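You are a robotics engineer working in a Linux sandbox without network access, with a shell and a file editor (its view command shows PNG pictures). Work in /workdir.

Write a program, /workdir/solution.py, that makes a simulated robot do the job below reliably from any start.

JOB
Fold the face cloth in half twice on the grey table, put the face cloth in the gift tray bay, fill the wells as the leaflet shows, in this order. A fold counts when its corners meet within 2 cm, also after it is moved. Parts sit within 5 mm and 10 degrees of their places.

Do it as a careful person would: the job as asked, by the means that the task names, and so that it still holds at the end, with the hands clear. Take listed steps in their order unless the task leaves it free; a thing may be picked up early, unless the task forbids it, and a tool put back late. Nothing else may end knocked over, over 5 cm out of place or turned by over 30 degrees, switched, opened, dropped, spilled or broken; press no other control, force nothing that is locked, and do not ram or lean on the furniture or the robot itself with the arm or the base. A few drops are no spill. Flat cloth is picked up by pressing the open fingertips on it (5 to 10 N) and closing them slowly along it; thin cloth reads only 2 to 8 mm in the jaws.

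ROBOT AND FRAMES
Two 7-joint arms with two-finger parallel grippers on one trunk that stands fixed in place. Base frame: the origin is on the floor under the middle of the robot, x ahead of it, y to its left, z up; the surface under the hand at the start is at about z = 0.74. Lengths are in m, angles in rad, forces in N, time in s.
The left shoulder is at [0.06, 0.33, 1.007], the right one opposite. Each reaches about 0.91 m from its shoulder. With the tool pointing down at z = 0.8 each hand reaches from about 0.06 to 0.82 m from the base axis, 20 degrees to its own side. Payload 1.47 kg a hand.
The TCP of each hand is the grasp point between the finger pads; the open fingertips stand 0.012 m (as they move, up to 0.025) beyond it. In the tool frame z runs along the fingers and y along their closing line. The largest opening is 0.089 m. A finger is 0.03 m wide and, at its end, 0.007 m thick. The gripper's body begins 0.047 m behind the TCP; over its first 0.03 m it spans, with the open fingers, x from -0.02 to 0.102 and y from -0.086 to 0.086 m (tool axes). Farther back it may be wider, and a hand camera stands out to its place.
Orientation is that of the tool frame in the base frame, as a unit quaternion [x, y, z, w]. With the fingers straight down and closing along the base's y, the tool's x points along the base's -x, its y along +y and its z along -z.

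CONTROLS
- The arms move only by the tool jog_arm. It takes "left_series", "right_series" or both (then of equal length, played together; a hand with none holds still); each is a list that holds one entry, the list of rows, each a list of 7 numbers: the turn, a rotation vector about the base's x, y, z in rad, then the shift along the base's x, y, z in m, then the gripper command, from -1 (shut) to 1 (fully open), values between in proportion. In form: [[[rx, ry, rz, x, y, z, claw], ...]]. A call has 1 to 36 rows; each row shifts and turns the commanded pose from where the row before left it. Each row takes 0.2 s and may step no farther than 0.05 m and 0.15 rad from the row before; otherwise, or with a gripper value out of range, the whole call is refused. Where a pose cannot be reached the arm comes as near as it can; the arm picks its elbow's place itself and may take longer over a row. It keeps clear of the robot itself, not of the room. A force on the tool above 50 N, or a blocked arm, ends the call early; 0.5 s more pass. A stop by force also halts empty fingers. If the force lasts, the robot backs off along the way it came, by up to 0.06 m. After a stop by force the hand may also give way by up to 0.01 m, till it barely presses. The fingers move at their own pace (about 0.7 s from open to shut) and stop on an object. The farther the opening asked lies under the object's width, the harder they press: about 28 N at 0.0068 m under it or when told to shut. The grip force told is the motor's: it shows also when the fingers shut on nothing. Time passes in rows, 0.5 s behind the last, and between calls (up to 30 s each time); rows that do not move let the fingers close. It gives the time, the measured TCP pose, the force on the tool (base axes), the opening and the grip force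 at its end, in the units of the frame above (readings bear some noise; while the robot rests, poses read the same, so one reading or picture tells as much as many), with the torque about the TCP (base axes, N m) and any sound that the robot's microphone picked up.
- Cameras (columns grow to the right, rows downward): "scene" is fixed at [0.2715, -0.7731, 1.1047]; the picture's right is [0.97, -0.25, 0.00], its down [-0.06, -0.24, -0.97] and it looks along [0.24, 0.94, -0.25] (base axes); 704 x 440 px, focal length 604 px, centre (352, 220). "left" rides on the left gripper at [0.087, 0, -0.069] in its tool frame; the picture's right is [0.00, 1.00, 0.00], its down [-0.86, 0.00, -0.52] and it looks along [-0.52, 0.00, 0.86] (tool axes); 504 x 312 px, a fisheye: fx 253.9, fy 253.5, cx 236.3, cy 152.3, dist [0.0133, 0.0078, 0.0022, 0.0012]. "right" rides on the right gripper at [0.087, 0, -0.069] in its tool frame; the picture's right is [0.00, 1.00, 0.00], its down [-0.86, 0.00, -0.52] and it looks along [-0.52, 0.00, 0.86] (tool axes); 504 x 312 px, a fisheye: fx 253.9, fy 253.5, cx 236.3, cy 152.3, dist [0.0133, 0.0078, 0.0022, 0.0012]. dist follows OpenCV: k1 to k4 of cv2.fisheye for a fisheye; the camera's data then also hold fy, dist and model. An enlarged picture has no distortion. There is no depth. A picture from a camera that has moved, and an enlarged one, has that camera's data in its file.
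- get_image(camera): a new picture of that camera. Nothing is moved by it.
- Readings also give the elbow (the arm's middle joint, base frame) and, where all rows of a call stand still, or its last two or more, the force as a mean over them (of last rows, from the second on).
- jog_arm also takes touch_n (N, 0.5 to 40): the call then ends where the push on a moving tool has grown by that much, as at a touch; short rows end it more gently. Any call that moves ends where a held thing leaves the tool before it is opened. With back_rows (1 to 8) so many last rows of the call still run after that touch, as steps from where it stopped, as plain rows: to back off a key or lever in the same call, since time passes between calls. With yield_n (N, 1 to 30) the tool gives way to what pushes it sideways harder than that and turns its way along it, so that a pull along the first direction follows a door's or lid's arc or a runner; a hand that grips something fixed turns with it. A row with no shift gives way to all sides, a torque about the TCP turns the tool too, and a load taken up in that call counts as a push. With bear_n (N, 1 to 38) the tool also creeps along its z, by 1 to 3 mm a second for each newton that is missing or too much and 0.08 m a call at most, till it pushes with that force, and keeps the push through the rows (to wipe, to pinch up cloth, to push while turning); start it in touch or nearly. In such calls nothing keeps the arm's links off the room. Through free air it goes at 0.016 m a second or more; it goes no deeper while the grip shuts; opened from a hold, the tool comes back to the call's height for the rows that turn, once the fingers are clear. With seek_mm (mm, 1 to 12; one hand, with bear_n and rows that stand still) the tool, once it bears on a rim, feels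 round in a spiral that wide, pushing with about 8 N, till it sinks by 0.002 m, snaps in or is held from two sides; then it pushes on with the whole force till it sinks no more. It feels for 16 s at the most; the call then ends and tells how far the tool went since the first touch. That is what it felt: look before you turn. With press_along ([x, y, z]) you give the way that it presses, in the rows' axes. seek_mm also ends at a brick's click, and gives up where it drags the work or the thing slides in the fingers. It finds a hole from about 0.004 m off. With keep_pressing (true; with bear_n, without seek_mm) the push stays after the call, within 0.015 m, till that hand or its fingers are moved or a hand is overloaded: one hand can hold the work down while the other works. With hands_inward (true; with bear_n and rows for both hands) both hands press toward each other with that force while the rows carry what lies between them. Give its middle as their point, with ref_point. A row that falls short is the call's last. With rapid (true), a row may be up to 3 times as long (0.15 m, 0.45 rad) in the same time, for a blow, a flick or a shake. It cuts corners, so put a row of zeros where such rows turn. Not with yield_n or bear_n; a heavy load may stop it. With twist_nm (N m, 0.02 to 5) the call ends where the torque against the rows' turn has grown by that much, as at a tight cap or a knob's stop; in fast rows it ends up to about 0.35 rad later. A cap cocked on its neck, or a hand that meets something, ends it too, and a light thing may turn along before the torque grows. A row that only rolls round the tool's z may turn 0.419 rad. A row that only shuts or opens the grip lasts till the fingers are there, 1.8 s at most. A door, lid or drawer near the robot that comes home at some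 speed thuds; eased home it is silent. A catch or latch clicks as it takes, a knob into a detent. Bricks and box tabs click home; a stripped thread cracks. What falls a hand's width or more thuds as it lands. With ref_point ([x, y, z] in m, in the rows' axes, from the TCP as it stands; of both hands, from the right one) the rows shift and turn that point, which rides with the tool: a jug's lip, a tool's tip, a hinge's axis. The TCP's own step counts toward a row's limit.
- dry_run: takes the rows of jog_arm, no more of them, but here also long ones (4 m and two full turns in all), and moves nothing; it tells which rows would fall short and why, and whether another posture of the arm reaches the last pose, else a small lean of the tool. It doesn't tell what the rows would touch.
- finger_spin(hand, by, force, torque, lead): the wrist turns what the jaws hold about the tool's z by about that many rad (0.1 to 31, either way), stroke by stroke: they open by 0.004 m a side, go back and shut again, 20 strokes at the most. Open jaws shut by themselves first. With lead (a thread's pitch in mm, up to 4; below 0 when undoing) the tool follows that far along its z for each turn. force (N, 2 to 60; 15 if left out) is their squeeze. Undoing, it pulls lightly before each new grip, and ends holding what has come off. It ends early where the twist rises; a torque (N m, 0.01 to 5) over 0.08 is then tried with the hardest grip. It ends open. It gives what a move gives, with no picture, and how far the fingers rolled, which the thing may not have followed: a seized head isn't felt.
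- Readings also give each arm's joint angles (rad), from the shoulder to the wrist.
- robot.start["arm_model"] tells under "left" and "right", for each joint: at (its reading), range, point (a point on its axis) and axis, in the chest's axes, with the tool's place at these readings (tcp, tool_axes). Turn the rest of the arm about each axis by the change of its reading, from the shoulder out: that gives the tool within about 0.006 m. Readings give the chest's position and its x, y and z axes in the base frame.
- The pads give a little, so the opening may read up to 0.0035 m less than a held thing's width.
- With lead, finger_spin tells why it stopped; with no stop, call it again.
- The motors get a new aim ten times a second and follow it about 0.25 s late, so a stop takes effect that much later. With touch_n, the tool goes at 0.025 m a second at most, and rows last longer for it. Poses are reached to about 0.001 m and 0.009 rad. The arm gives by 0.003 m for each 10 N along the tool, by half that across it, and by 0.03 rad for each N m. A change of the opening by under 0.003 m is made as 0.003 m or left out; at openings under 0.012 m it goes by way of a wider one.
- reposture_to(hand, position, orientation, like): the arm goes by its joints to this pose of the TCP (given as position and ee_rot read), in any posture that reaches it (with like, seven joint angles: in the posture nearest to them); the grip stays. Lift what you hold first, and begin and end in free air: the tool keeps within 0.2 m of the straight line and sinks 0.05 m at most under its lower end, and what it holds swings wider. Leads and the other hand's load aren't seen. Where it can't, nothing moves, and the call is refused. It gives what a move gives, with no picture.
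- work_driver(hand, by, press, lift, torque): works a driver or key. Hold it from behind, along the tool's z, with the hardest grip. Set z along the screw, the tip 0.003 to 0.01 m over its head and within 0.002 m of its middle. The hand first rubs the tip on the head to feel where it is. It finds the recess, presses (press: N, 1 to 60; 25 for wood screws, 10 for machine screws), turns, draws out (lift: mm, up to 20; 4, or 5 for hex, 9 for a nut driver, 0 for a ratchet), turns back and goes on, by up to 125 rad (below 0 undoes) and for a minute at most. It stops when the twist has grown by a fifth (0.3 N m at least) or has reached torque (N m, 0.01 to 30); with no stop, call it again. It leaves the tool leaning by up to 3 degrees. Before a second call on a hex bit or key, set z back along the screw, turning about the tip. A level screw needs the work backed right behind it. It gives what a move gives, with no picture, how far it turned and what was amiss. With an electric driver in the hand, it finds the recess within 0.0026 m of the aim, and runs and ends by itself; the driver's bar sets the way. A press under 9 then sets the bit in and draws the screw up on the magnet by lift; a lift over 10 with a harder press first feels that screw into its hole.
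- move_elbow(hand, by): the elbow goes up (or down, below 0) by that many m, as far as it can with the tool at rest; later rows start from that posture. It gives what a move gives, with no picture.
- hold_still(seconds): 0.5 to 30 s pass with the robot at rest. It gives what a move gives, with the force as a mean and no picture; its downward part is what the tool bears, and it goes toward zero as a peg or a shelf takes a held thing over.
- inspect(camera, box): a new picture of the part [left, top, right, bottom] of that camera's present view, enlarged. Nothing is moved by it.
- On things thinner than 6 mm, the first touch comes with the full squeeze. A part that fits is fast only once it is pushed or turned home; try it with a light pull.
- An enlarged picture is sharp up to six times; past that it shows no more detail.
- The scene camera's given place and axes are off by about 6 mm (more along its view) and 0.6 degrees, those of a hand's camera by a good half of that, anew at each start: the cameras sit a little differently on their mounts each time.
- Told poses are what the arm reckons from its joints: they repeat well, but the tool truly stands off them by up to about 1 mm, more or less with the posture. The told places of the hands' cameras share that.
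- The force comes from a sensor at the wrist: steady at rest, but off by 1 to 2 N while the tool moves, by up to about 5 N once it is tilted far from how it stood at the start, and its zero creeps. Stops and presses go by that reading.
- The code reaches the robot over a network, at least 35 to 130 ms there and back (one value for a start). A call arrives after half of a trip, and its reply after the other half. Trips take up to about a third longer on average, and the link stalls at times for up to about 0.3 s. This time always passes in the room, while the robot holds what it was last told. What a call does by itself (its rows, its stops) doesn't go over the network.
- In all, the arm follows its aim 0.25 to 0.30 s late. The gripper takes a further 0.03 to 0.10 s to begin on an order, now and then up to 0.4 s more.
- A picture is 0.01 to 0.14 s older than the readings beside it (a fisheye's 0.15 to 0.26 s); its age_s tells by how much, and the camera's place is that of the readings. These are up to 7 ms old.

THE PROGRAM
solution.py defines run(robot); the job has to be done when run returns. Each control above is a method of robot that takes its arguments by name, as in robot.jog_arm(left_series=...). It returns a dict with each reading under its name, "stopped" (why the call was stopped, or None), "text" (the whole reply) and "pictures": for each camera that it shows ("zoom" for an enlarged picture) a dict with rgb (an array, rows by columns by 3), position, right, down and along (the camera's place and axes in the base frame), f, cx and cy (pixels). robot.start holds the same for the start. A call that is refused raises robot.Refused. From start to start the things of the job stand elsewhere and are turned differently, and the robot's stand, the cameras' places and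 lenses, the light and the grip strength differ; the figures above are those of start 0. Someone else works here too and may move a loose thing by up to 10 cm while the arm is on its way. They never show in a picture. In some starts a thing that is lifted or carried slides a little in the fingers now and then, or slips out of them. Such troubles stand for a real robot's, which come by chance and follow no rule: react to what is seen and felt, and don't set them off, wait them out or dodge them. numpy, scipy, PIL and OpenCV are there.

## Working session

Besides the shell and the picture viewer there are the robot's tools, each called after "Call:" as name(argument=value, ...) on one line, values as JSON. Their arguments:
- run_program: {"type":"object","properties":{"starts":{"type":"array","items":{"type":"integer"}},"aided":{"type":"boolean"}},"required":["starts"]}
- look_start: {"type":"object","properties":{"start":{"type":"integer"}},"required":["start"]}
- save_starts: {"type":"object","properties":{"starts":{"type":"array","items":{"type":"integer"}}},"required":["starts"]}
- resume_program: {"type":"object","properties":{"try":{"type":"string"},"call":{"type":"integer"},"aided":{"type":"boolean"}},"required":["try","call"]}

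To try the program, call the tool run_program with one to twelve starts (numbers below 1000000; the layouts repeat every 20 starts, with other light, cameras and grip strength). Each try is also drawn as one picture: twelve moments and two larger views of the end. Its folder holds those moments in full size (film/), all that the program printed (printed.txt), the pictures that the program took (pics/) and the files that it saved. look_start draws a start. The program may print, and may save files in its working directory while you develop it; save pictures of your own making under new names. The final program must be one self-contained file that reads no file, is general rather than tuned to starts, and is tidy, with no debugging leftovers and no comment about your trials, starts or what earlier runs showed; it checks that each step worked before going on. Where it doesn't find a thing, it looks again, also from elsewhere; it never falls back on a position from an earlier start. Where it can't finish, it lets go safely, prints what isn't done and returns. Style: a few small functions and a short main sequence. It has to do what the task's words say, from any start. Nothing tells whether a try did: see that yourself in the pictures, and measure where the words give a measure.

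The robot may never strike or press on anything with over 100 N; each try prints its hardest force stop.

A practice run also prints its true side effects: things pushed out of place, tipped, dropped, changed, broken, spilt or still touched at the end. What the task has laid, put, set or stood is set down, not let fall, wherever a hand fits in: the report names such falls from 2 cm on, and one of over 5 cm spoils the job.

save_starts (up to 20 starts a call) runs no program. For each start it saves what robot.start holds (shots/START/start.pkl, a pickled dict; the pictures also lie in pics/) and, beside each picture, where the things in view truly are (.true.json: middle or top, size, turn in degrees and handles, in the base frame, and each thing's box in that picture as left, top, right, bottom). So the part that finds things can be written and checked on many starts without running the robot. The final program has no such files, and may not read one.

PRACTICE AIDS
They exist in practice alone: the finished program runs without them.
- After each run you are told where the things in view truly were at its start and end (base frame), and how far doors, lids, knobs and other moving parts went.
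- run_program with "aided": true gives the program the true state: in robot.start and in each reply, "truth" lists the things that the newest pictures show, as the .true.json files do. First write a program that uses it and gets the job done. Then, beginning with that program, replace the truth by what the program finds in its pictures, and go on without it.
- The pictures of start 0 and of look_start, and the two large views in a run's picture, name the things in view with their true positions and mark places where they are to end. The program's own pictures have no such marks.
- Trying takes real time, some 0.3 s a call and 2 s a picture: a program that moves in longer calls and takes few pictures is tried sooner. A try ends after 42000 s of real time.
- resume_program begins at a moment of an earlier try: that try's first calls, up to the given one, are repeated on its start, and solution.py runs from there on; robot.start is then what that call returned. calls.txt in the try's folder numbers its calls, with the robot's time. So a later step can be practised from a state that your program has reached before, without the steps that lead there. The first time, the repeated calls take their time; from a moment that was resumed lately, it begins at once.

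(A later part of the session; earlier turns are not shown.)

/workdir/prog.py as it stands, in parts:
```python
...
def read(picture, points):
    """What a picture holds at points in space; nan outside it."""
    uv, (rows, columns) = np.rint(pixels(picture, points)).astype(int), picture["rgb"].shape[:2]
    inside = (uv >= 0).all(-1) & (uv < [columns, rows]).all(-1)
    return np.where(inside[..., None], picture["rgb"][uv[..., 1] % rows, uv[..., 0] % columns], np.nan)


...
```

Call:
run_program(starts=[315,309,300,322,323,325,326,327,328,334,336,338], aided=true)

```text
start 315: the program ran to its end; ended at 868 s after 641 calls; force stops 0; side effects: none; picture: runs/051_start315/film.png
truly, at the start (base frame, m): face cloth middle [0.56, 0.284, 0.76], its own corners [[0.576, 0.357, 0.743], [0.504, 0.294, 0.743], [0.536, 0.142, 0.743], [0.662, 0.344, 0.744]], 36% lying open; grey table top [0.709, 0.261, 0.74], turned -90.0 degrees; gift tray bay top [0.626, 0.04, 0.744], turned -90.0 degrees; yellow guest soap middle [0.436, 0.113, 0.752], turned -92.0 degrees; orange guest soap middle [0.381, 0.008, 0.752], turned 97.0 degrees; red guest soap middle [0.373, 0.128, 0.752], turned -113.0 degrees; purple guest soap middle [0.439, -0.138, 0.752], turned -89.0 degrees; blue guest soap middle [0.476, -0.201, 0.752], turned -173.0 degrees; green guest soap middle [0.418, -0.078, 0.752], turned 107.0 degrees; bath oil vial middle [0.416, 0.06, 0.774], turned -106.0 degrees; bath oil vial middle [0.368, -0.14, 0.774], turned -1.0 degrees; lip balm stick middle [0.487, 0.057, 0.772], turned 60.0 degrees; lip balm stick middle [0.363, -0.044, 0.772], turned 47.0 degrees; lip balm stick middle [0.455, 0.016, 0.772], turned 103.0 degrees; gift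 tray middle [0.626, -0.037, 0.752], turned -90.0 degrees; yellow soap strip middle [0.599, -0.286, 0.747], turned -1.0 degrees
truly, at the end (base frame, m): face cloth middle [0.624, 0.045, 0.756], its own corners [[0.687, 0.11, 0.748], [0.685, 0.104, 0.767], [0.688, 0.117, 0.763], [0.685, 0.115, 0.756]], 27% lying open; grey table top [0.709, 0.261, 0.74], turned -90.0 degrees; gift tray bay top [0.626, 0.041, 0.744], turned -90.0 degrees; yellow guest soap middle [0.684, -0.083, 0.756], turned -27.0 degrees; orange guest soap middle [0.626, -0.082, 0.756], turned 61.0 degrees; red guest soap middle [0.566, -0.081, 0.756], turned -118.0 degrees; purple guest soap middle [0.686, -0.137, 0.756], turned -89.0 degrees; blue guest soap middle [0.624, -0.137, 0.756], turned 177.0 degrees; green guest soap middle [0.565, -0.136, 0.756], turned 178.0 degrees; bath oil vial middle [0.658, -0.187, 0.778], turned -116.0 degrees; bath oil vial middle [0.699, -0.185, 0.778], turned 83.0 degrees; lip balm stick middle [0.585, -0.186, 0.776], turned 63.0 degrees; lip balm stick middle [0.549, -0.186, 0.776], turned 47.0 degrees; lip balm stick middle [0.62, -0.186, 0.776], turned 96.0 degrees; gift tray middle [0.625, -0.037, 0.752], turned -90.0 degrees; yellow soap strip middle [0.599, -0.286, 0.747], turned -1.0 degrees

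start 309: the program ran to its end; ended at 1070 s after 765 calls; force stops 0; side effects: none; picture: runs/051_start309/film.png
truly, at the start (base frame, m): face cloth middle [0.56, 0.284, 0.76], its own corners [[0.576, 0.357, 0.743], [0.504, 0.294, 0.743], [0.536, 0.143, 0.743], [0.662, 0.344, 0.744]], 36% lying open; grey table top [0.709, 0.261, 0.74], turned -90.0 degrees; gift tray bay top [0.626, 0.041, 0.744], turned -90.0 degrees; yellow guest soap middle [0.485, 0.047, 0.752], turned 71.0 degrees; orange guest soap middle [0.379, -0.011, 0.752], turned -50.0 degrees; red guest soap middle [0.346, 0.123, 0.752], turned 153.0 degrees; purple guest soap middle [0.48, -0.149, 0.752], turned -2.0 degrees; blue guest soap middle [0.412, -0.16, 0.752], turned 104.0 degrees; green guest soap middle [0.423, -0.085, 0.752], turned -86.0 degrees; bath oil vial middle [0.419, 0.132, 0.774], turned 90.0 degrees; bath oil vial middle [0.351, -0.117, 0.774], turned -85.0 degrees; lip balm stick middle [0.486, 0.152, 0.772], turned -148.0 degrees; lip balm stick middle [0.472, 0.104, 0.772], turned -137.0 degrees; lip balm stick middle [0.478, -0.075, 0.772], turned 31.0 degrees; gift tray middle [0.626, -0.037, 0.752], turned -90.0 degrees; yellow soap strip middle [0.599, -0.286, 0.747], turned -1.0 degrees
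truly, at the end (base frame, m): face cloth middle [0.625, 0.039, 0.757], its own corners [[0.693, 0.092, 0.748], [0.692, 0.103, 0.765], [0.687, 0.12, 0.756], [0.689, 0.098, 0.754]], 28% lying open; grey table top [0.709, 0.261, 0.74], turned -90.0 degrees; gift tray bay top [0.626, 0.04, 0.744], turned -90.0 degrees; yellow guest soap middle [0.687, -0.082, 0.756], turned 97.0 degrees; orange guest soap middle [0.626, -0.082, 0.756], turned -61.0 degrees; red guest soap middle [0.566, -0.083, 0.756], turned 148.0 degrees; purple guest soap middle [0.684, -0.138, 0.756], turned 28.0 degrees; blue guest soap middle [0.626, -0.137, 0.756], turned 119.0 degrees; green guest soap middle [0.565, -0.137, 0.756], turned -92.0 degrees; bath oil vial middle [0.659, -0.187, 0.778], turned -178.0 degrees; bath oil vial middle [0.698, -0.188, 0.778], turned 10.0 degrees; lip balm stick middle [0.585, -0.187, 0.776], turned -73.0 degrees; lip balm stick middle [0.472, 0.104, 0.772], turned -137.0 degrees; lip balm stick middle [0.622, -0.188, 0.776], turned 156.0 degrees; gift tray middle [0.626, -0.037, 0.752], turned -90.0 degrees; yellow soap strip middle [0.601, -0.289, 0.747], turned -3.0 degrees

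start 300: the program ran to its end; ended at 1058 s after 752 calls; force stops 0; side effects: none; picture: runs/051_start300/film.png
truly, at the start (base frame, m): face cloth middle [0.56, 0.334, 0.76], its own corners [[0.576, 0.407, 0.743], [0.504, 0.344, 0.743], [0.536, 0.192, 0.743], [0.662, 0.394, 0.744]], 36% lying open; grey table top [0.709, 0.311, 0.74], turned -90.0 degrees; gift tray bay top [0.626, 0.09, 0.744], turned -90.0 degrees; yellow guest soap middle [0.447, 0.114, 0.752], turned 146.0 degrees; orange guest soap middle [0.39, 0.038, 0.752], turned 7.0 degrees; red guest soap middle [0.371, 0.165, 0.752], turned -145.0 degrees; purple guest soap middle [0.429, -0.128, 0.752], turned -21.0 degrees; blue guest soap middle [0.405, -0.046, 0.752], turned -168.0 degrees; green guest soap middle [0.49, -0.047, 0.752], turned 86.0 degrees; bath oil vial middle [0.432, 0.182, 0.774], turned 108.0 degrees; bath oil vial middle [0.367, -0.132, 0.774], turned -144.0 degrees; lip balm stick middle [0.492, 0.181, 0.772], turned 75.0 degrees; lip balm stick middle [0.473, 0.042, 0.772], turned -123.0 degrees; lip balm stick middle [0.347, -0.022, 0.772], turned 83.0 degrees; yellow soap strip middle [0.599, -0.236, 0.747], turned -1.0 degrees; gift tray middle [0.626, 0.013, 0.752], turned -90.0 degrees
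truly, at the end (base frame, m): face cloth middle [0.628, 0.092, 0.757], its own corners [[0.694, 0.144, 0.748], [0.69, 0.163, 0.764], [0.69, 0.172, 0.756], [0.688, 0.153, 0.753]], 27% lying open; grey table top [0.709, 0.311, 0.74], turned -90.0 degrees; gift tray bay top [0.627, 0.091, 0.744], turned -90.0 degrees; yellow guest soap middle [0.688, -0.031, 0.756], turned 91.0 degrees; orange guest soap middle [0.627, -0.031, 0.756], turned -58.0 degrees; red guest soap middle [0.566, -0.03, 0.756], turned -89.0 degrees; purple guest soap middle [0.688, -0.086, 0.756], turned -31.0 degrees; blue guest soap middle [0.628, -0.086, 0.756], turned -153.0 degrees; green guest soap middle [0.566, -0.087, 0.756], turned 92.0 degrees; bath oil vial middle [0.662, -0.136, 0.778], turned -171.0 degrees; bath oil vial middle [0.383, 0.019, 0.774], turned 30.0 degrees; lip balm stick middle [0.552, -0.136, 0.776], turned 78.0 degrees; lip balm stick middle [0.624, -0.135, 0.776], turned -153.0 degrees; lip balm stick middle [0.588, -0.135, 0.776], turned 84.0 degrees; gift tray middle [0.627, 0.014, 0.752], turned -90.0 degrees; yellow soap strip middle [0.599, -0.236, 0.747], turned -1.0 degrees

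start 322: the program ran to its end; ended at 838 s after 575 calls; force stops 0; side effects: none; picture: runs/051_start322/film.png
truly, at the start (base frame, m): face cloth middle [0.61, 0.284, 0.76], its own corners [[0.626, 0.357, 0.743], [0.554, 0.294, 0.743], [0.586, 0.143, 0.743], [0.712, 0.344, 0.744]], 36% lying open; grey table top [0.759, 0.261, 0.74], turned -90.0 degrees; gift tray bay top [0.676, 0.041, 0.744], turned -90.0 degrees; yellow guest soap middle [0.409, 0.197, 0.752], turned 153.0 degrees; orange guest soap middle [0.458, 0.011, 0.752], turned 97.0 degrees; red guest soap middle [0.521, 0.134, 0.752], turned 71.0 degrees; purple guest soap middle [0.533, -0.155, 0.752], turned 90.0 degrees; blue guest soap middle [0.467, -0.161, 0.752], turned 133.0 degrees; green guest soap middle [0.528, -0.061, 0.752], turned -51.0 degrees; bath oil vial middle [0.436, 0.096, 0.774], turned -52.0 degrees; bath oil vial middle [0.423, -0.103, 0.774], turned 77.0 degrees; lip balm stick middle [0.435, -0.046, 0.772], turned 33.0 degrees; lip balm stick middle [0.508, -0.003, 0.772], turned -85.0 degrees; lip balm stick middle [0.47, -0.1, 0.772], turned 134.0 degrees; yellow soap strip middle [0.649, -0.286, 0.747], turned -1.0 degrees; purple soap strip middle [0.649, -0.329, 0.747], turned 0.0 degrees
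truly, at the end (base frame, m): face cloth middle [0.676, 0.046, 0.757], its own corners [[0.741, 0.106, 0.748], [0.737, 0.106, 0.767], [0.739, 0.118, 0.763], [0.739, 0.113, 0.756]], 27% lying open; grey table top [0.759, 0.261, 0.74], turned -90.0 degrees; gift tray bay top [0.674, 0.041, 0.744], turned -90.0 degrees; yellow guest soap middle [0.733, -0.081, 0.756], turned 178.0 degrees; orange guest soap middle [0.673, -0.08, 0.756], turned 62.0 degrees; red guest soap middle [0.613, -0.08, 0.756], turned 62.0 degrees; purple guest soap middle [0.733, -0.136, 0.756], turned 91.0 degrees; blue guest soap middle [0.672, -0.135, 0.756], turned 178.0 degrees; green guest soap middle [0.613, -0.137, 0.756], turned -120.0 degrees; bath oil vial middle [0.707, -0.185, 0.778], turned -50.0 degrees; bath oil vial middle [0.746, -0.185, 0.778], turned 50.0 degrees; lip balm stick middle [0.597, -0.185, 0.776], turned 33.0 degrees; lip balm stick middle [0.631, -0.184, 0.776], turned -85.0 degrees; lip balm stick middle [0.667, -0.184, 0.776], turned 134.0 degrees; gift tray middle [0.673, -0.036, 0.752], turned -90.0 degrees; yellow soap strip middle [0.649, -0.286, 0.747], turned -1.0 degrees

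start 323: the program ran to its end; ended at 640 s after 440 calls; force stops 0; side effects: none; picture: runs/051_start323/film.png
truly, at the start (base frame, m): face cloth middle [0.61, 0.384, 0.76], its own corners [[0.626, 0.457, 0.743], [0.554, 0.394, 0.743], [0.586, 0.243, 0.743], [0.712, 0.444, 0.744]], 36% lying open; grey table top [0.759, 0.361, 0.74], turned -90.0 degrees; gift tray bay top [0.676, 0.141, 0.744], turned -90.0 degrees; yellow guest soap middle [0.463, 0.241, 0.752], turned -67.0 degrees; orange guest soap middle [0.444, -0.084, 0.752], turned -134.0 degrees; red guest soap middle [0.509, 0.168, 0.752], turned 169.0 degrees; purple guest soap middle [0.524, 0.06, 0.752], turned 170.0 degrees; blue guest soap middle [0.428, 0.052, 0.752], turned -47.0 degrees; green guest soap middle [0.528, 0.244, 0.752], turned -91.0 degrees; bath oil vial middle [0.411, 0.139, 0.774], turned 178.0 degrees; bath oil vial middle [0.436, -0.019, 0.774], turned 98.0 degrees; lip balm stick middle [0.4, 0.233, 0.772], turned -170.0 degrees; lip balm stick middle [0.442, 0.181, 0.772], turned -96.0 degrees; lip balm stick middle [0.479, -0.017, 0.772], turned 16.0 degrees; gift tray middle [0.676, 0.063, 0.752], turned -90.0 degrees; yellow soap strip middle [0.649, -0.186, 0.747], turned -1.0 degrees
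truly, at the end (base frame, m): face cloth middle [0.678, 0.147, 0.757], its own corners [[0.742, 0.209, 0.748], [0.741, 0.208, 0.768], [0.742, 0.22, 0.764], [0.739, 0.218, 0.757]], 26% lying open; grey table top [0.759, 0.361, 0.74], turned -90.0 degrees; gift tray bay top [0.678, 0.142, 0.744], turned -90.0 degrees; yellow guest soap middle [0.739, 0.02, 0.756], turned -93.0 degrees; orange guest soap middle [0.679, 0.019, 0.756], turned -179.0 degrees; red guest soap middle [0.618, 0.02, 0.756], turned 149.0 degrees; purple guest soap middle [0.74, -0.035, 0.756], turned -179.0 degrees; blue guest soap middle [0.678, -0.035, 0.756], turned -92.0 degrees; green guest soap middle [0.618, -0.035, 0.756], turned -126.0 degrees; bath oil vial middle [0.713, -0.085, 0.778], turned 97.0 degrees; bath oil vial middle [0.753, -0.085, 0.778], turned 97.0 degrees; lip balm stick middle [0.639, -0.086, 0.776], turned -170.0 degrees; lip balm stick middle [0.603, -0.085, 0.776], turned -97.0 degrees; lip balm stick middle [0.675, -0.084, 0.776], turned 15.0 degrees; gift tray middle [0.678, 0.064, 0.752], turned -90.0 degrees; yellow soap strip middle [0.649, -0.186, 0.747], turned -1.0 degrees

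start 325: the program ran to its end; ended at 735 s after 514 calls; force stops 0; side effects: none; picture: runs/051_start325/film.png
truly, at the start (base frame, m): face cloth middle [0.66, 0.334, 0.76], its own corners [[0.676, 0.407, 0.743], [0.604, 0.344, 0.743], [0.636, 0.193, 0.743], [0.762, 0.394, 0.744]], 36% lying open; grey table top [0.809, 0.311, 0.74], turned -90.0 degrees; gift tray bay top [0.726, 0.091, 0.744], turned -90.0 degrees; yellow guest soap middle [0.448, 0.199, 0.752], turned -61.0 degrees; orange guest soap middle [0.483, 0.058, 0.752], turned 109.0 degrees; red guest soap middle [0.527, 0.186, 0.752], turned 51.0 degrees; purple guest soap middle [0.5, -0.133, 0.752], turned 105.0 degrees; blue guest soap middle [0.58, 0.029, 0.752], turned -26.0 degrees; green guest soap middle [0.569, -0.047, 0.752], turned -19.0 degrees; bath oil vial middle [0.53, 0.118, 0.774], turned -94.0 degrees; bath oil vial middle [0.505, -0.079, 0.774], turned -17.0 degrees; lip balm stick middle [0.487, 0.116, 0.772], turned -113.0 degrees; lip balm stick middle [0.557, -0.124, 0.772], turned 95.0 degrees; lip balm stick middle [0.505, -0.008, 0.772], turned 20.0 degrees; yellow soap strip middle [0.699, -0.236, 0.747], turned -1.0 degrees; purple soap strip middle [0.699, -0.279, 0.747], turned 0.0 degrees
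truly, at the end (base frame, m): face cloth middle [0.723, 0.094, 0.757], its own corners [[0.787, 0.146, 0.747], [0.783, 0.167, 0.763], [0.785, 0.173, 0.756], [0.785, 0.156, 0.751]], 28% lying open; grey table top [0.809, 0.311, 0.74], turned -90.0 degrees; gift tray bay top [0.727, 0.091, 0.744], turned -90.0 degrees; yellow guest soap middle [0.788, -0.03, 0.756], turned -60.0 degrees; orange guest soap middle [0.728, -0.031, 0.756], turned 29.0 degrees; red guest soap middle [0.668, -0.031, 0.756], turned 2.0 degrees; purple guest soap middle [0.788, -0.085, 0.756], turned 55.0 degrees; blue guest soap middle [0.729, -0.085, 0.756], turned -31.0 degrees; green guest soap middle [0.668, -0.085, 0.756], turned -36.0 degrees; bath oil vial middle [0.762, -0.134, 0.778], turned -95.0 degrees; bath oil vial middle [0.802, -0.135, 0.778], turned -150.0 degrees; lip balm stick middle [0.651, -0.135, 0.776], turned -112.0 degrees; lip balm stick middle [0.687, -0.135, 0.776], turned 94.0 degrees; lip balm stick middle [0.724, -0.136, 0.776], turned 25.0 degrees; gift tray middle [0.727, 0.014, 0.752], turned -90.0 degrees; yellow soap strip middle [0.699, -0.236, 0.747], turned -1.0 degrees

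start 326: the program ran to its end; ended at 634 s after 447 calls; force stops 0; side effects: none; picture: runs/051_start326/film.png
truly, at the start (base frame, m): face cloth middle [0.66, 0.334, 0.76], its own corners [[0.676, 0.407, 0.743], [0.604, 0.344, 0.743], [0.636, 0.193, 0.743], [0.762, 0.394, 0.744]], 36% lying open; grey table top [0.809, 0.311, 0.74], turned -90.0 degrees; gift tray bay top [0.726, 0.091, 0.744], turned -90.0 degrees; yellow guest soap middle [0.476, 0.134, 0.752], turned 97.0 degrees; orange guest soap middle [0.54, 0.046, 0.752], turned -81.0 degrees; red guest soap middle [0.571, 0.127, 0.752], turned -24.0 degrees; purple guest soap middle [0.586, -0.137, 0.752], turned -163.0 degrees; blue guest soap middle [0.459, -0.03, 0.752], turned 6.0 degrees; green guest soap middle [0.557, -0.02, 0.752], turned -103.0 degrees; bath oil vial middle [0.53, -0.085, 0.774], turned 2.0 degrees; bath oil vial middle [0.457, -0.141, 0.774], turned 156.0 degrees; lip balm stick middle [0.555, 0.197, 0.772], turned 36.0 degrees; lip balm stick middle [0.511, -0.165, 0.772], turned -50.0 degrees; lip balm stick middle [0.462, 0.083, 0.772], turned -50.0 degrees
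truly, at the end (base frame, m): face cloth middle [0.727, 0.096, 0.756], its own corners [[0.793, 0.16, 0.748], [0.789, 0.155, 0.767], [0.787, 0.17, 0.762], [0.787, 0.166, 0.756]], 26% lying open; grey table top [0.809, 0.311, 0.74], turned -90.0 degrees; gift tray bay top [0.727, 0.091, 0.744], turned -90.0 degrees; yellow guest soap middle [0.788, -0.031, 0.756], turned 31.0 degrees; orange guest soap middle [0.727, -0.031, 0.756], turned -31.0 degrees; red guest soap middle [0.667, -0.031, 0.756], turned -28.0 degrees; purple guest soap middle [0.789, -0.086, 0.756], turned -153.0 degrees; blue guest soap middle [0.729, -0.087, 0.756], turned 0.0 degrees; green guest soap middle [0.668, -0.087, 0.756], turned -122.0 degrees; bath oil vial middle [0.803, -0.134, 0.778], turned -35.0 degrees; bath oil vial middle [0.763, -0.135, 0.778], turned 155.0 degrees; lip balm stick middle [0.651, -0.135, 0.776], turned 28.0 degrees; lip balm stick middle [0.724, -0.135, 0.776], turned -50.0 degrees; lip balm stick middle [0.688, -0.135, 0.776], turned -50.0 degrees; gift tray middle [0.727, 0.014, 0.752], turned -90.0 degrees; yellow soap strip middle [0.699, -0.236, 0.747], turned -1.0 degrees

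start 327: the program ran to its end; ended at 1061 s after 748 calls; force stops 0; side effects: none; picture: runs/051_start327/film.png
truly, at the start (base frame, m): face cloth middle [0.56, 0.284, 0.76], its own corners [[0.576, 0.357, 0.743], [0.504, 0.294, 0.743], [0.536, 0.143, 0.743], [0.662, 0.344, 0.744]], 36% lying open; grey table top [0.709, 0.261, 0.74], turned -90.0 degrees; gift tray bay top [0.626, 0.041, 0.744], turned -90.0 degrees; yellow guest soap middle [0.475, 0.143, 0.752], turned -92.0 degrees; orange guest soap middle [0.374, -0.003, 0.752], turned -148.0 degrees; red guest soap middle [0.407, 0.144, 0.752], turned 48.0 degrees; purple guest soap middle [0.473, -0.158, 0.752], turned 107.0 degrees; blue guest soap middle [0.41, -0.125, 0.752], turned 88.0 degrees; green guest soap middle [0.479, 0.007, 0.752], turned 90.0 degrees; bath oil vial middle [0.424, 0.071, 0.774], turned -85.0 degrees; bath oil vial middle [0.365, -0.183, 0.774], turned 40.0 degrees; lip balm stick middle [0.459, -0.042, 0.772], turned 154.0 degrees; lip balm stick middle [0.43, 0.016, 0.772], turned -109.0 degrees; lip balm stick middle [0.4, -0.076, 0.772], turned 54.0 degrees; yellow soap strip middle [0.599, -0.286, 0.747], turned -1.0 degrees; purple soap strip middle [0.599, -0.33, 0.747], turned 0.0 degrees
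truly, at the end (base frame, m): face cloth middle [0.626, 0.047, 0.757], its own corners [[0.692, 0.102, 0.748], [0.69, 0.11, 0.767], [0.692, 0.12, 0.762], [0.69, 0.111, 0.755]], 26% lying open; grey table top [0.709, 0.261, 0.74], turned -90.0 degrees; gift tray bay top [0.627, 0.042, 0.744], turned -90.0 degrees; yellow guest soap middle [0.688, -0.079, 0.756], turned -92.0 degrees; orange guest soap middle [0.627, -0.079, 0.756], turned -117.0 degrees; red guest soap middle [0.567, -0.079, 0.756], turned 88.0 degrees; purple guest soap middle [0.688, -0.134, 0.756], turned -2.0 degrees; blue guest soap middle [0.628, -0.134, 0.756], turned 28.0 degrees; green guest soap middle [0.567, -0.134, 0.756], turned 93.0 degrees; bath oil vial middle [0.701, -0.183, 0.778], turned 100.0 degrees; bath oil vial middle [0.662, -0.183, 0.778], turned 38.0 degrees; lip balm stick middle [0.588, -0.185, 0.776], turned 104.0 degrees; lip balm stick middle [0.623, -0.184, 0.776], turned -35.0 degrees; lip balm stick middle [0.553, -0.184, 0.776], turned 56.0 degrees; gift tray middle [0.627, -0.035, 0.752], turned -90.0 degrees; yellow soap strip middle [0.599, -0.286, 0.747], turned -1.0 degrees

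start 328: the program ran to its end; ended at 1033 s after 728 calls; force stops 0; side effects: none; picture: runs/051_start328/film.png
truly, at the start (base frame, m): face cloth middle [0.61, 0.234, 0.76], its own corners [[0.626, 0.307, 0.743], [0.554, 0.244, 0.743], [0.586, 0.093, 0.743], [0.712, 0.294, 0.744]], 36% lying open; grey table top [0.759, 0.211, 0.74], turned -90.0 degrees; gift tray bay top [0.676, -0.009, 0.744], turned -90.0 degrees; yellow guest soap middle [0.492, 0.019, 0.752], turned 163.0 degrees; orange guest soap middle [0.412, -0.001, 0.752], turned 79.0 degrees; red guest soap middle [0.521, 0.103, 0.752], turned 167.0 degrees; purple guest soap middle [0.441, -0.249, 0.752], turned -121.0 degrees; blue guest soap middle [0.433, -0.171, 0.752], turned -123.0 degrees; green guest soap middle [0.484, -0.107, 0.752], turned 81.0 degrees; bath oil vial middle [0.405, 0.172, 0.774], turned -11.0 degrees; bath oil vial middle [0.512, -0.037, 0.774], turned -44.0 degrees; lip balm stick middle [0.521, -0.229, 0.772], turned -156.0 degrees; lip balm stick middle [0.533, -0.104, 0.772], turned 28.0 degrees; lip balm stick middle [0.427, -0.096, 0.772], turned 53.0 degrees; yellow soap strip middle [0.649, -0.336, 0.747], turned -1.0 degrees; gift tray middle [0.676, -0.087, 0.752], turned -90.0 degrees
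truly, at the end (base frame, m): face cloth middle [0.679, -0.005, 0.756], its own corners [[0.743, 0.049, 0.748], [0.741, 0.062, 0.765], [0.74, 0.077, 0.757], [0.744, 0.055, 0.755]], 29% lying open; grey table top [0.759, 0.211, 0.74], turned -90.0 degrees; gift tray bay top [0.677, -0.009, 0.744], turned -90.0 degrees; yellow guest soap middle [0.738, -0.131, 0.756], turned -152.0 degrees; orange guest soap middle [0.677, -0.131, 0.756], turned 29.0 degrees; red guest soap middle [0.617, -0.131, 0.756], turned -178.0 degrees; purple guest soap middle [0.738, -0.186, 0.756], turned 92.0 degrees; blue guest soap middle [0.677, -0.186, 0.756], turned -87.0 degrees; green guest soap middle [0.618, -0.186, 0.756], turned 62.0 degrees; bath oil vial middle [0.712, -0.234, 0.778], turned -12.0 degrees; bath oil vial middle [0.752, -0.237, 0.778], turned -32.0 degrees; lip balm stick middle [0.638, -0.235, 0.776], turned -156.0 degrees; lip balm stick middle [0.673, -0.236, 0.776], turned 28.0 degrees; lip balm stick middle [0.601, -0.236, 0.776], turned 160.0 degrees; gift tray middle [0.677, -0.087, 0.752], turned -90.0 degrees; yellow soap strip middle [0.645, -0.339, 0.747], turned 2.0 degrees

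start 334: the program ran to its end; ended at 1011 s after 710 calls; force stops 0; side effects: none; picture: runs/051_start334/film.png
truly, at the start (base frame, m): face cloth middle [0.553, 0.189, 0.772], its own corners [[0.578, 0.255, 0.743], [0.504, 0.194, 0.743], [0.539, 0.093, 0.743], [0.658, 0.201, 0.747]], 25% lying open; grey table top [0.709, 0.161, 0.74], turned -90.0 degrees; gift tray bay top [0.626, -0.059, 0.744], turned -90.0 degrees; yellow guest soap middle [0.476, -0.069, 0.752], turned 111.0 degrees; orange guest soap middle [0.39, -0.091, 0.752], turned 90.0 degrees; red guest soap middle [0.445, 0.015, 0.752], turned -143.0 degrees; purple guest soap middle [0.483, -0.287, 0.752], turned 118.0 degrees; blue guest soap middle [0.391, -0.21, 0.752], turned -103.0 degrees; green guest soap middle [0.451, -0.157, 0.752], turned 92.0 degrees; bath oil vial middle [0.366, -0.035, 0.774], turned -174.0 degrees; bath oil vial middle [0.407, -0.265, 0.774], turned -51.0 degrees; lip balm stick middle [0.393, 0.009, 0.772], turned 87.0 degrees; lip balm stick middle [0.466, -0.233, 0.772], turned -18.0 degrees; gift tray middle [0.626, -0.137, 0.752], turned -90.0 degrees; yellow soap strip middle [0.599, -0.386, 0.747], turned -1.0 degrees; purple soap strip middle [0.599, -0.43, 0.747], turned 0.0 degrees
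truly, at the end (base frame, m): face cloth middle [0.626, -0.057, 0.756], its own corners [[0.692, 0.006, 0.751], [0.687, 0.017, 0.764], [0.691, 0.004, 0.766], [0.695, -0.002, 0.747]], 26% lying open; grey table top [0.709, 0.161, 0.74], turned -90.0 degrees; gift tray bay top [0.626, -0.059, 0.744], turned -90.0 degrees; yellow guest soap middle [0.444, -0.29, 0.752], turned -46.0 degrees; orange guest soap middle [0.626, -0.181, 0.756], turned -7.0 degrees; red guest soap middle [0.567, -0.182, 0.756], turned 150.0 degrees; purple guest soap middle [0.37, -0.151, 0.752], turned 88.0 degrees; blue guest soap middle [0.391, -0.21, 0.752], turned -103.0 degrees; green guest soap middle [0.482, -0.211, 0.752], turned 94.0 degrees; bath oil vial middle [0.366, -0.035, 0.774], turned -174.0 degrees; bath oil vial middle [0.463, -0.003, 0.774], turned -32.0 degrees; lip balm stick middle [0.393, 0.009, 0.772], turned 87.0 degrees; lip balm stick middle [0.446, -0.094, 0.772], turned 145.0 degrees; lip balm stick middle [0.419, -0.039, 0.772], turned -17.0 degrees; gift tray middle [0.626, -0.137, 0.752], turned -90.0 degrees; yellow soap strip middle [0.599, -0.386, 0.747], turned -1.0 degrees

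start 336: the program ran to its end; ended at 598 s after 430 calls; force stops 0; side effects: none; picture: runs/051_start336/film.png
truly, at the start (base frame, m): face cloth middle [0.51, 0.334, 0.76], its own corners [[0.526, 0.407, 0.743], [0.454, 0.344, 0.743], [0.486, 0.193, 0.743], [0.612, 0.394, 0.744]], 36% lying open; grey table top [0.659, 0.311, 0.74], turned -90.0 degrees; gift tray bay top [0.576, 0.091, 0.744], turned -90.0 degrees; yellow guest soap middle [0.423, 0.162, 0.752], turned -26.0 degrees; orange guest soap middle [0.419, 0.073, 0.752], turned 154.0 degrees; red guest soap middle [0.346, 0.123, 0.752], turned 100.0 degrees; purple guest soap middle [0.43, -0.136, 0.752], turned 94.0 degrees; blue guest soap middle [0.327, -0.055, 0.752], turned -40.0 degrees; green guest soap middle [0.329, -0.128, 0.752], turned -83.0 degrees; bath oil vial middle [0.3, 0.176, 0.774], turned -123.0 degrees; bath oil vial middle [0.441, -0.059, 0.774], turned -50.0 degrees; lip balm stick middle [0.385, -0.019, 0.772], turned 168.0 degrees; lip balm stick middle [0.363, 0.037, 0.772], turned -24.0 degrees; lip balm stick middle [0.313, 0.002, 0.772], turned -119.0 degrees; yellow soap strip middle [0.549, -0.236, 0.747], turned -1.0 degrees; purple soap strip middle [0.549, -0.28, 0.747], turned 0.0 degrees
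truly, at the end (base frame, m): face cloth middle [0.577, 0.097, 0.757], its own corners [[0.645, 0.148, 0.748], [0.637, 0.167, 0.763], [0.638, 0.177, 0.755], [0.641, 0.158, 0.753]], 28% lying open; grey table top [0.659, 0.311, 0.74], turned -90.0 degrees; gift tray bay top [0.576, 0.091, 0.744], turned -90.0 degrees; yellow guest soap middle [0.636, -0.031, 0.756], turned -31.0 degrees; orange guest soap middle [0.577, -0.031, 0.756], turned 150.0 degrees; red guest soap middle [0.516, -0.032, 0.756], turned 120.0 degrees; purple guest soap middle [0.637, -0.086, 0.756], turned 60.0 degrees; blue guest soap middle [0.577, -0.087, 0.756], turned -89.0 degrees; green guest soap middle [0.517, -0.087, 0.756], turned -88.0 degrees; bath oil vial middle [0.612, -0.134, 0.778], turned -123.0 degrees; bath oil vial middle [0.65, -0.135, 0.778], turned -103.0 degrees; lip balm stick middle [0.572, -0.135, 0.776], turned 167.0 degrees; lip balm stick middle [0.535, -0.134, 0.776], turned -23.0 degrees; lip balm stick middle [0.5, -0.136, 0.776], turned -119.0 degrees; gift tray middle [0.576, 0.013, 0.752], turned -90.0 degrees; yellow soap strip middle [0.549, -0.236, 0.747], turned -1.0 degrees

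start 338: the program ran to its end; ended at 869 s after 619 calls; force stops 0; side effects: none; picture: runs/051_start338/film.png
truly, at the start (base frame, m): face cloth middle [0.56, 0.334, 0.76], its own corners [[0.576, 0.407, 0.743], [0.504, 0.344, 0.743], [0.536, 0.192, 0.743], [0.662, 0.394, 0.744]], 36% lying open; grey table top [0.709, 0.311, 0.74], turned -90.0 degrees; gift tray bay top [0.626, 0.09, 0.744], turned -90.0 degrees; yellow guest soap middle [0.472, 0.127, 0.752], turned -129.0 degrees; orange guest soap middle [0.379, 0.056, 0.752], turned -59.0 degrees; red guest soap middle [0.378, 0.181, 0.752], turned 89.0 degrees; purple guest soap middle [0.451, -0.14, 0.752], turned -117.0 degrees; blue guest soap middle [0.434, -0.07, 0.752], turned -180.0 degrees; green guest soap middle [0.447, -0.007, 0.752], turned -47.0 degrees; bath oil vial middle [0.405, 0.122, 0.774], turned -147.0 degrees; bath oil vial middle [0.375, -0.002, 0.774], turned 105.0 degrees; lip balm stick middle [0.359, -0.089, 0.772], turned -5.0 degrees; lip balm stick middle [0.468, 0.18, 0.772], turned 84.0 degrees; lip balm stick middle [0.381, -0.044, 0.772], turned 85.0 degrees; gift tray middle [0.626, 0.013, 0.752], turned -90.0 degrees; yellow soap strip middle [0.599, -0.236, 0.747], turned -1.0 degrees
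truly, at the end (base frame, m): face cloth middle [0.627, 0.095, 0.757], its own corners [[0.693, 0.149, 0.749], [0.687, 0.158, 0.766], [0.692, 0.17, 0.762], [0.693, 0.159, 0.755]], 27% lying open; grey table top [0.709, 0.311, 0.74], turned -90.0 degrees; gift tray bay top [0.627, 0.091, 0.744], turned -90.0 degrees; yellow guest soap middle [0.688, -0.031, 0.756], turned -150.0 degrees; orange guest soap middle [0.627, -0.032, 0.756], turned -118.0 degrees; red guest soap middle [0.567, -0.031, 0.756], turned 118.0 degrees; purple guest soap middle [0.687, -0.087, 0.756], turned -122.0 degrees; blue guest soap middle [0.628, -0.087, 0.756], turned -179.0 degrees; green guest soap middle [0.568, -0.088, 0.756], turned -88.0 degrees; bath oil vial middle [0.661, -0.135, 0.778], turned -153.0 degrees; bath oil vial middle [0.7, -0.136, 0.778], turned 137.0 degrees; lip balm stick middle [0.551, -0.136, 0.776], turned -25.0 degrees; lip balm stick middle [0.588, -0.136, 0.776], turned 80.0 degrees; lip balm stick middle [0.623, -0.137, 0.776], turned 85.0 degrees; gift tray middle [0.627, 0.013, 0.752], turned -90.0 degrees; yellow soap strip middle [0.599, -0.236, 0.747], turned -1.0 degrees
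```

```bash
cd /workdir; cat > t89.py <<'EOF'
import re,ast,numpy as np,glob,pickle,sys
np.set_printoptions(suppress=True,precision=1,linewidth=200,floatmode='fixed')
for run in ('050','051'):
  for d in sorted(glob.glob('runs/%s_*'%run)):
    L=open(d+'/log.txt').read().split('\n'); st=[]; m='';g=''
    for l in L:
        if l.startswith('LOOK') and '[[' in l:
            c=np.array(ast.literal_eval(l[l.index('[['):]))*1000; a=float(re.search(r'along (\S+)',l).group(1)); u=np.array([np.cos(np.radians(a)),np.sin(np.radians(a))])
            c=c[np.argsort(c[:,2])] if len(st)==0 and 0 else c
            s=(c[:,:2]-c[0,:2])@u; x=(c[:,:2]-c[0,:2])@[u[1],-u[0]]; st.append((s,x,c[:,2]-740,float(re.search(r'len (\S+)',l).group(1)),a,np.linalg.norm(c[:,None,:2]-c[None,:,:2],axis=2).max()))
        if l.startswith('LAY'): roll=int(l.split()[2])
        if l.startswith('TAKE'): w=l.split()[-1]
        if l.startswith('OVERH'): m=l.split()[-1]
        if l.startswith('GOAL'): g=l.split()[-1]
    print(d[-3:],g,'m',m,'roll',roll,w,' | '.join('%s L%.0f S%.0f'%(s[[3,2,1]],ln,sp) for s,x,z,ln,a,sp in st),'x',st[-1][1][[3,2,1]],'z',st[-1][2][[0,3,2,1]].round(),L[-2])
EOF
python3 t89.py
```

```text
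253  m  roll 20 w10.9 [ 5.2 12.9  6.0] L149 S13 | [ 5.9 14.1  7.0] L149 S14 | [ 7.1  8.0 -7.0] L151 S15 x [-3.9  1.1  0.9] z [ 8.0 16.0 23.0 27.0] REAL 3432
258  m  roll 35 w10.9 [ 4.2 16.9  9.0] L151 S17 | [ 5.9 19.0 11.0] L149 S19 | [ 9.1 18.0  8.0] L151 S18 x [-2.8 -0.7 -1.9] z [ 8.0 15.0 21.0 27.0] REAL 3921
259  m  roll 35 w10.6 [2.2 9.0 0.0] L148 S15 | [ 1.8 10.0  1.0] L148 S14 | [ 5.2  6.0 -8.1] L149 S17 x [-8.9 -0.8  1.8] z [10.0 11.0 23.0 27.0] REAL 3780
270  m  roll 20 w11.7 [ 6.3 10.0  3.3] L148 S10 | [ 8.9 13.0  5.9] L148 S13 | [ 7.2  5.0 -7.8] L150 S15 x [-3.7 -0.8 -5.4] z [ 8.0 18.0 24.0 27.0] REAL 4234
300  m  roll 20 w11.2 [ 0.7  6.1 -6.2] L146 S14 | [ 1.8  8.0 -3.9] L145 S14 | [  4.3   1.1 -15.1] L149 S24 x [-10.9  -3.0   3.6] z [ 9.0 15.0 21.0 26.0] REAL 4512
301  m  roll 35 w10.5 [ 6.3 17.0 11.2] L150 S17 | [ 5.9 18.0 12.0] L150 S18 | [ 9.1 16.9  6.2] L154 S17 x [-1.3  1.3 -2.5] z [ 8.0 15.0 21.0 26.0] REAL 3623
304  m  roll 20 w10.9 [ 5.1 15.0  8.1] L148 S15 | [ 6.9 18.0 10.0] L148 S18 | [ 6.0  7.0 -6.0] L150 S13 x [-3.0 -1.0 -2.0] z [ 7.0 17.0 23.0 27.0] REAL 3473
309  m  roll 35 w10.8 [ 5.1  9.0 -1.0] L148 S10 | [ 6.9 11.0  2.0] L148 S11 | [ 6.3  6.1 -9.0] L149 S17 x [-7.8 -3.8 -1.3] z [ 8.0 16.0 23.0 27.0] REAL 4510
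311  m  roll 20 w10.9 [ 1.2  2.9 -5.8] L147 S22 | [ 7.8  9.0 -0.1] L145 S14 | [ 10.0   4.0 -10.0] L151 S20 x [-6.0 -2.0 -3.0] z [10.0 16.0 23.0 27.0] REAL 3469
312  m  roll 35 w10.8 [ 5.3  6.0 -3.0] L147 S9 | [ 7.9 10.0 -0.0] L146 S10 | [  5.3   2.1 -14.0] L148 S19 x [-3.7 -0.9 -1.0] z [ 8.0 15.0 22.0 27.0] REAL 4230
315  m  roll 35 w10.8 [ 4.3 14.0  4.9] L149 S14 | [ 5.8 16.0  7.0] L148 S16 | [ 7.2 11.1 -2.0] L153 S14 x [-6.8 -2.6  0.9] z [ 8.0 14.0 20.0 27.0] REAL 4513
317  m  roll 20 w11.5 [ 5.3 10.0  3.3] L147 S10 | [ 6.9 13.0  4.9] L148 S13 | [ 7.1  5.1 -7.9] L148 S15 x [-3.8 -1.8 -3.2] z [ 8.0 18.0 24.0 27.0] REAL 3454
300 0.09 m 3.0 roll 50 w10.4 [ 6.6 28.2 18.4] L154 S28 | [ 7.7 29.9 20.8] L153 S30 | [10.2 29.1 19.1] L158 S29 x [-5.6 -2.9 -3.3] z [ 8.0 13.0 16.0 24.0] REAL 3713
309 0.085 m 3.0 roll 50 w10.3 [ 2.2 27.2 16.2] L154 S27 | [ 2.9 27.9 17.9] L153 S28 | [ 6.1 28.1 12.0] L159 S29 x [-4.9 -6.7 -1.9] z [ 8.0 14.0 16.0 25.0] REAL 3708
315 0.08 m 21.0 roll 20 w11.2 [ 4.4 17.1 10.5] L149 S17 | [ 5.9 19.0 11.9] L148 S19 | [ 5.0  7.0 -5.9] L150 S13 x [-1.9  1.2 -2.1] z [ 8.0 16.0 23.0 27.0] REAL 3174
322 0.08 m 21.0 roll 20 w10.5 [ 6.4 18.0 12.4] L149 S18 | [ 7.9 20.0 12.9] L149 S20 | [ 7.1 12.1  0.1] L151 S12 x [-1.8 -1.7 -4.0] z [ 8.0 16.0 23.0 27.0] REAL 3146
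323 0.085 m 29.0 roll 20 w10.8 [ 6.1 25.0 17.1] L153 S25 | [ 8.9 27.9 19.9] L152 S28 | [ 9.1 11.0 -1.0] L151 S12 x [-2.8  0.2 -1.0] z [ 8.0 17.0 24.0 28.0] REAL 2454
325 0.09 m 2.0 roll 50 w10.1 [ 6.1 30.2 24.3] L152 S30 | [ 6.9 29.9 24.8] L149 S30 | [10.0 27.0 20.1] L154 S27 x [-0.8 -0.3 -3.5] z [ 7.0 11.0 16.0 23.0] REAL 2759
326 0.08 m 20.0 roll 20 w10.7 [ 5.2 17.1  8.1] L147 S17 | [ 5.8 17.9  9.9] L147 S18 | [ 6.3  9.3 -4.8] L148 S14 x [-4.7 -5.5 -3.3] z [ 8.0 16.0 22.0 27.0] REAL 2493
327 0.085 m 29.0 roll 20 w10.0 [ 6.4 27.3 19.3] L153 S27 | [ 6.9 27.0 19.9] L153 S27 | [ 9.0 18.0  8.0] L153 S18 x [-2.0 -0.0 -1.0] z [ 8.0 15.0 22.0 27.0] REAL 3703
328 0.09 m 2.0 roll 50 w10.0 [ 5.2 30.2 19.5] L153 S30 | [ 5.9 30.9 20.8] L154 S31 | [ 6.0 28.1 13.1] L159 S28 x [ 1.2 -2.1 -2.6] z [ 8.0 15.0 17.0 25.0] REAL 3594
334 0.08 m 32.0 roll 20 w10.8 [-4.8 14.0 22.9] L151 S28 | [-6.9 15.0 22.9] L151 S31 | [-8.1  0.1 12.2] L153 S22 x [ 2.8 -2.0 -5.7] z [11.0  7.0 26.0 24.0] REAL 3717
336 0.085 m 2.0 roll 50 w10.7 [ 6.3 30.4 20.7] L155 S31 | [ 7.9 30.9 21.8] L154 S31 | [10.2 29.3 19.3] L157 S30 x [-3.6 -5.8 -8.2] z [ 8.0 13.0 15.0 23.0] REAL 2392
338 0.085 m 28.0 roll 20 w10.4 [ 6.3 24.1 16.7] L152 S24 | [ 7.9 26.0 18.8] L150 S26 | [ 9.0 21.0  9.1] L154 S21 x [-0.9 -0.8 -5.9] z [ 9.0 15.0 22.0 26.0] REAL 3202
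```

```bash
cd /workdir; cut -c1-200 runs/051_start334/log.txt | grep -v '^   part' | head -150
```

```text
GOAL 0.08
REPOSTURE 17 right
LOOK 42 t60 real 165 folds 0 ragged True len 175.7 w 156.1 along 63.2 -131,94,3 -205,33,3 -170,-68,3 -51,40,7 open 0.25 top 80 
LOOK 71 t102 real 401 folds 0 ragged True len 192.3 w 176.0 along 88.4 -311,199,7 -360,104,3 -227,20,3 -186,199,7 open 0.35 top 62 
PRINT 93 A part does not stand on the table (balm); looking for it.
93-102 t=138 sight_stray 0.76 balm at [532 187  10] tilt 89 head -43 | true tilt 90 yaw -133 err [ 1 -1  1]
102-105 t=141 settled balm at [532 187   9] tilt 90 head 136 | true tilt 90 yaw -133 err [ 1 -1  0]
112-115 t=158 set_down purple True [ 0.3704 -0.1521]
122-125 t=175 set_down vial True [0.3744 0.0599]
132-135 t=192 set_down balm True [0.4784 0.0679]
142-145 t=206 set_down green True [ 0.4824 -0.2121]
145-154 t=217 sight_stray 0.75 balm at [532 187  11] tilt 87 head -43 | true tilt 90 yaw -133 err [ 1 -1  2]
154-157 t=221 settled balm at [532 187   9] tilt 90 head 136 | true tilt 90 yaw -133 err [ 1 -1  0]
161-162 t=230 grip [-0.0094  0.      0.0238] w18.0 [-44.  35.]
157-168 t=246 move_aside [ 0.4437 -0.2792] TURN
168-177 t=254 sight_stray 0.75 balm at [ 441 -280   11] tilt 90 head -89 | true tilt 90 yaw 1 err [1 0 2]
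177-180 t=258 settled balm at [ 441 -280    9] tilt 90 head -89 | true tilt 90 yaw 1 err [1 0 0]
183-184 t=266 grip [-0.0105  0.      0.0193] w17.5 [90. 60.]
180-187 t=273 tip_over facing 90
187-196 t=281 sight_stray 1.00 balm at [ 440 -281   32] tilt 0 head 0 | true tilt 0 yaw 63 err [0 0 0]
196-199 t=286 settled balm at [ 440 -281   32] tilt 0 head 0 | true tilt 0 yaw 63 err [0 0 0]
72-199 t=286 tidy_up filled 0 missing []
   !! 203 right hand out of reach, approached as far as the arm can: row 1 (row 1: joint 6, 7 at its end (1 is at the shoulder); short by 0.025 m and 0.209 rad)
REPOSTURE 203 right
209-212 t=310 set_down vial True [ 0.4464 -0.1276]
219-222 t=325 set_down balm True [ 0.4184 -0.0396]
LOOK 226 t331 real 1063 folds 0 ragged True len 191.6 w 176.7 along 87.9 -311,199,7 -360,104,3 -227,20,3 -186,199,7 open 0.35 top 62 
LOOK 246 t366 real 1359 folds 0 ragged False len 276.9 w 275.4 along 98.9 -132,247,4 -84,-26,3 -357,-63,5 -397,204,3 open 0.99 top 8 
REPOSTURE 247 right
LOOK 275 t412 real 1720 folds 1 ragged False len 282.1 w 138.8 along 86.9 -209,226,9 -222,-41,9 -223,-54,3 -205,220,3 open 0.52 top 17 
LOOK 284 t427 real 1844 folds 2 ragged False len 151.4 w 143.0 along 87.7 at -207,216: -1,-8,8 -2,15,15 -1,6,20 3,-13,3 SPREAD 28/30 open 0.28 top 31 [[0.501, 0.369, 0.748], [0.5, 0.392, 0.755], [0.50
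LOOK 292 t440 real 1943 folds 2 ragged False len 151.1 w 142.6 along -181.4 at -397,438: 8,0,6 -15,-2,12 -7,0,18 15,4,2 SPREAD 30/32 open 0.28 top 31 [[0.32, 0.599, 0.746], [0.297, 0.597, 0.752], [0.3
OVERHANG 299 32.0
TAKE 302 True w10.8
LAY 302 20
LOOK 308 t473 real 2197 folds 2 ragged False len 152.6 w 146.9 along 91.6 at -18,-154: 1,-1,11 -5,11,24 -1,-1,26 4,-9,7 SPREAD 21/27 open 0.27 top 37 [[0.692, 0.006, 0.751], [0.686, 0.018, 0.764], [0.
DROP 320 t491 8 [ 0.5078 -0.1217  0.7792]
309-321 t=493 fill red False
342-345 t=521 settled red at [ 494 -152   12] tilt 180 head -180 | no truth
PRINT 345 A part does not stand on the table (red); looking for it.
345-354 t=529 sight_stray 0.70 red at [ 493 -151   17] tilt 14 head 80 | no truth
354-357 t=533 settled red at [ 493 -151   12] tilt 180 head -180 | no truth
364-367 t=547 set_down vial True [ 0.4624 -0.0041]
367-376 t=555 sight_stray 0.72 red at [ 493 -151   17] tilt 9 head 68 | no truth
376-379 t=559 settled red at [ 493 -151   12] tilt 180 head -180 | no truth
382-383 t=566 grip [-0.      0.      0.0213] w37.6 [30.  0.]
379-389 t=576 move_aside [ 0.4436 -0.2808] TURN
389-398 t=584 sight_stray 0.69 red at [ 442 -282   18] tilt 10 head 71 | true tilt 180 yaw -136 err [-1 -1  6]
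398-401 t=588 settled red at [ 442 -282   12] tilt 180 head -180 | true tilt 180 yaw -136 err [-1 -1  0]
405-406 t=596 grip [0.0094 0.     0.0318] w37.6 [ 90. -30.]
409-410 t=607 grip [-0.007   0.      0.0183] w37.6 [ 90. -30.]
401-413 t=613 tip_over facing 90
413-422 t=621 sight_stray 0.74 red at [ 443 -283   14] tilt 3 head -131 | true tilt 0 yaw 134 err [ 0 -1  2]
422-425 t=625 settled red at [ 443 -283   12] tilt 0 head 0 | true tilt 0 yaw 134 err [ 0 -1  0]
PRINT 425 A part does not stand on the table (balm); looking for it.
425-434 t=633 sight_stray 0.00 None
434-443 t=644 sight_stray 0.00 None
443-452 t=652 sight_stray 0.73 balm at [ 354 -279   11] tilt 91 head -119 | true tilt 90 yaw 150 err [-1 -1  2]
452-461 t=660 sight_stray 0.80 balm at [ 354 -278   11] tilt 87 head -119 | true tilt 90 yaw 150 err [-1  0  2]
   !! 462 right hand out of reach, approached as far as the arm can: row 4 (row 4: joint 2, 4 at its end (1 is at the shoulder); short by 0.015 m and 0.122 rad)
REPOSTURE 462 right
   !! 465 right hand out of reach, approached as far as the arm can: row 4 (row 4: joint 2, 4 at its end (1 is at the shoulder); short by 0.024 m and 0.0 rad)
461-467 t=672 settled balm at [ 354 -278    9] tilt 90 head -119 | true tilt 90 yaw 150 err [-1  0  0]
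474-477 t=691 set_down red True [0.4344 0.0474]
477-486 t=699 sight_stray 0.78 balm at [ 355 -278   11] tilt 94 head 60 | true tilt 90 yaw 150 err [0 0 2]
   !! 487 right hand out of reach, approached as far as the arm can: row 4 (row 4: joint 2, 4 at its end (1 is at the shoulder); short by 0.016 m and 0.14 rad)
REPOSTURE 487 right
   !! 490 right hand out of reach, approached as far as the arm can: row 4 (row 4: joint 2, 4 at its end (1 is at the shoulder); short by 0.024 m and 0.0 rad)
486-492 t=710 settled balm at [ 355 -278    9] tilt 90 head -119 | true tilt 90 yaw 150 err [0 0 0]
496-497 t=720 grip [-0.0154 -0.      0.0173] w17.5 [60. -0.]
492-503 t=731 move_aside [ 0.4436 -0.2806] TURN
503-512 t=739 sight_stray 0.75 balm at [ 445 -281   11] tilt 87 head 90 | true tilt 90 yaw 180 err [ 0 -1  2]
512-515 t=743 settled balm at [ 445 -281    9] tilt 90 head -89 | true tilt 90 yaw 180 err [ 0 -1  0]
518-519 t=751 grip [-0.0101  0.      0.0186] w18.0 [91. 60.]
515-522 t=757 tip_over facing 90
522-531 t=764 sight_stray 1.00 balm at [ 445 -281   32] tilt 0 head 0 | true tilt 0 yaw 145 err [ 0 -1  0]
531-534 t=768 settled balm at [ 445 -281   32] tilt 0 head 0 | true tilt 0 yaw 145 err [ 0 -1  0]
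321-534 t=768 tidy_up filled 0 missing []
REPOSTURE 541 right
534-555 t=800 fill red True
555-579 t=836 fill orange True
PRINT 590 A carried part slipped out or met something.
LOST 590 h25 after 3.5 of 16 rows at [ -74 -342   43] w0.0 stopped in row 15 (right hand): the held thing left the tool; the comm
579-593 t=854 fill yellow False
PRINT 614 A part does not stand on the table (yellow); looking for it.
614-623 t=886 sight_stray 0.68 yellow at [ 586 -138   25] tilt 150 head -171 | true tilt 145 yaw -61 err [ 1 -3  2]
623-632 t=895 sight_stray 0.69 yellow at [ 586 -136   25] tilt 135 head 158 | true tilt 145 yaw -61 err [ 1 -1  2]
632-632 t=895 settled None
639-642 t=911 set_down balm True [ 0.4464 -0.0951]
642-651 t=919 sight_stray 0.68 yellow at [ 585 -136   23] tilt 144 head 163 | true tilt 145 yaw -61 err [ 0 -1  0]
651-651 t=919 settled None
654-655 t=927 grip None w41.3 [80. 35.]
651-659 t=932 move_aside [ 0.5853 -0.1365] free
659-668 t=940 sight_stray 0.69 yellow at [ 587 -136   26] tilt 135 head 159 | true tilt 145 yaw -61 err [2 0 3]
668-668 t=940 settled None
671-672 t=950 grip [-0.0002  0.      0.0221] w37.6 [-21.  -0.]
668-678 t=961 move_aside [ 0.4439 -0.28  ] TURN
678-687 t=970 sight_stray 0.62 yellow at [ 444 -290   17] tilt 7 head 160 | true tilt 180 yaw 46 err [ 0 -1  5]
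687-690 t=974 settled yellow at [ 444 -290   12] tilt 180 head -180 | true tilt 180 yaw 46 err [ 0 -1  0]
693-694 t=984 grip [ 0.0025 -0.      0.0205] w37.6 [ 90. -30.]
697-698 t=996 grip [-0.0065  0.      0.0183] w37.6 [ 90. -30.]
690-701 t=1002 tip_over facing 90
CAP t=1007
END t=1011 red 1/0/0/y0 ora 0/0/0/y-7 yel 265/-4/0/y14 gre 87/-4/0/y4 blu 236/-4/0/y-13 pur 327/-4/0/y-2 via 368/-4/0 via 344/-4/0 bal 259/-4/0 bal 236/-4/0 bal 217/-4/0
REAL 3717
```

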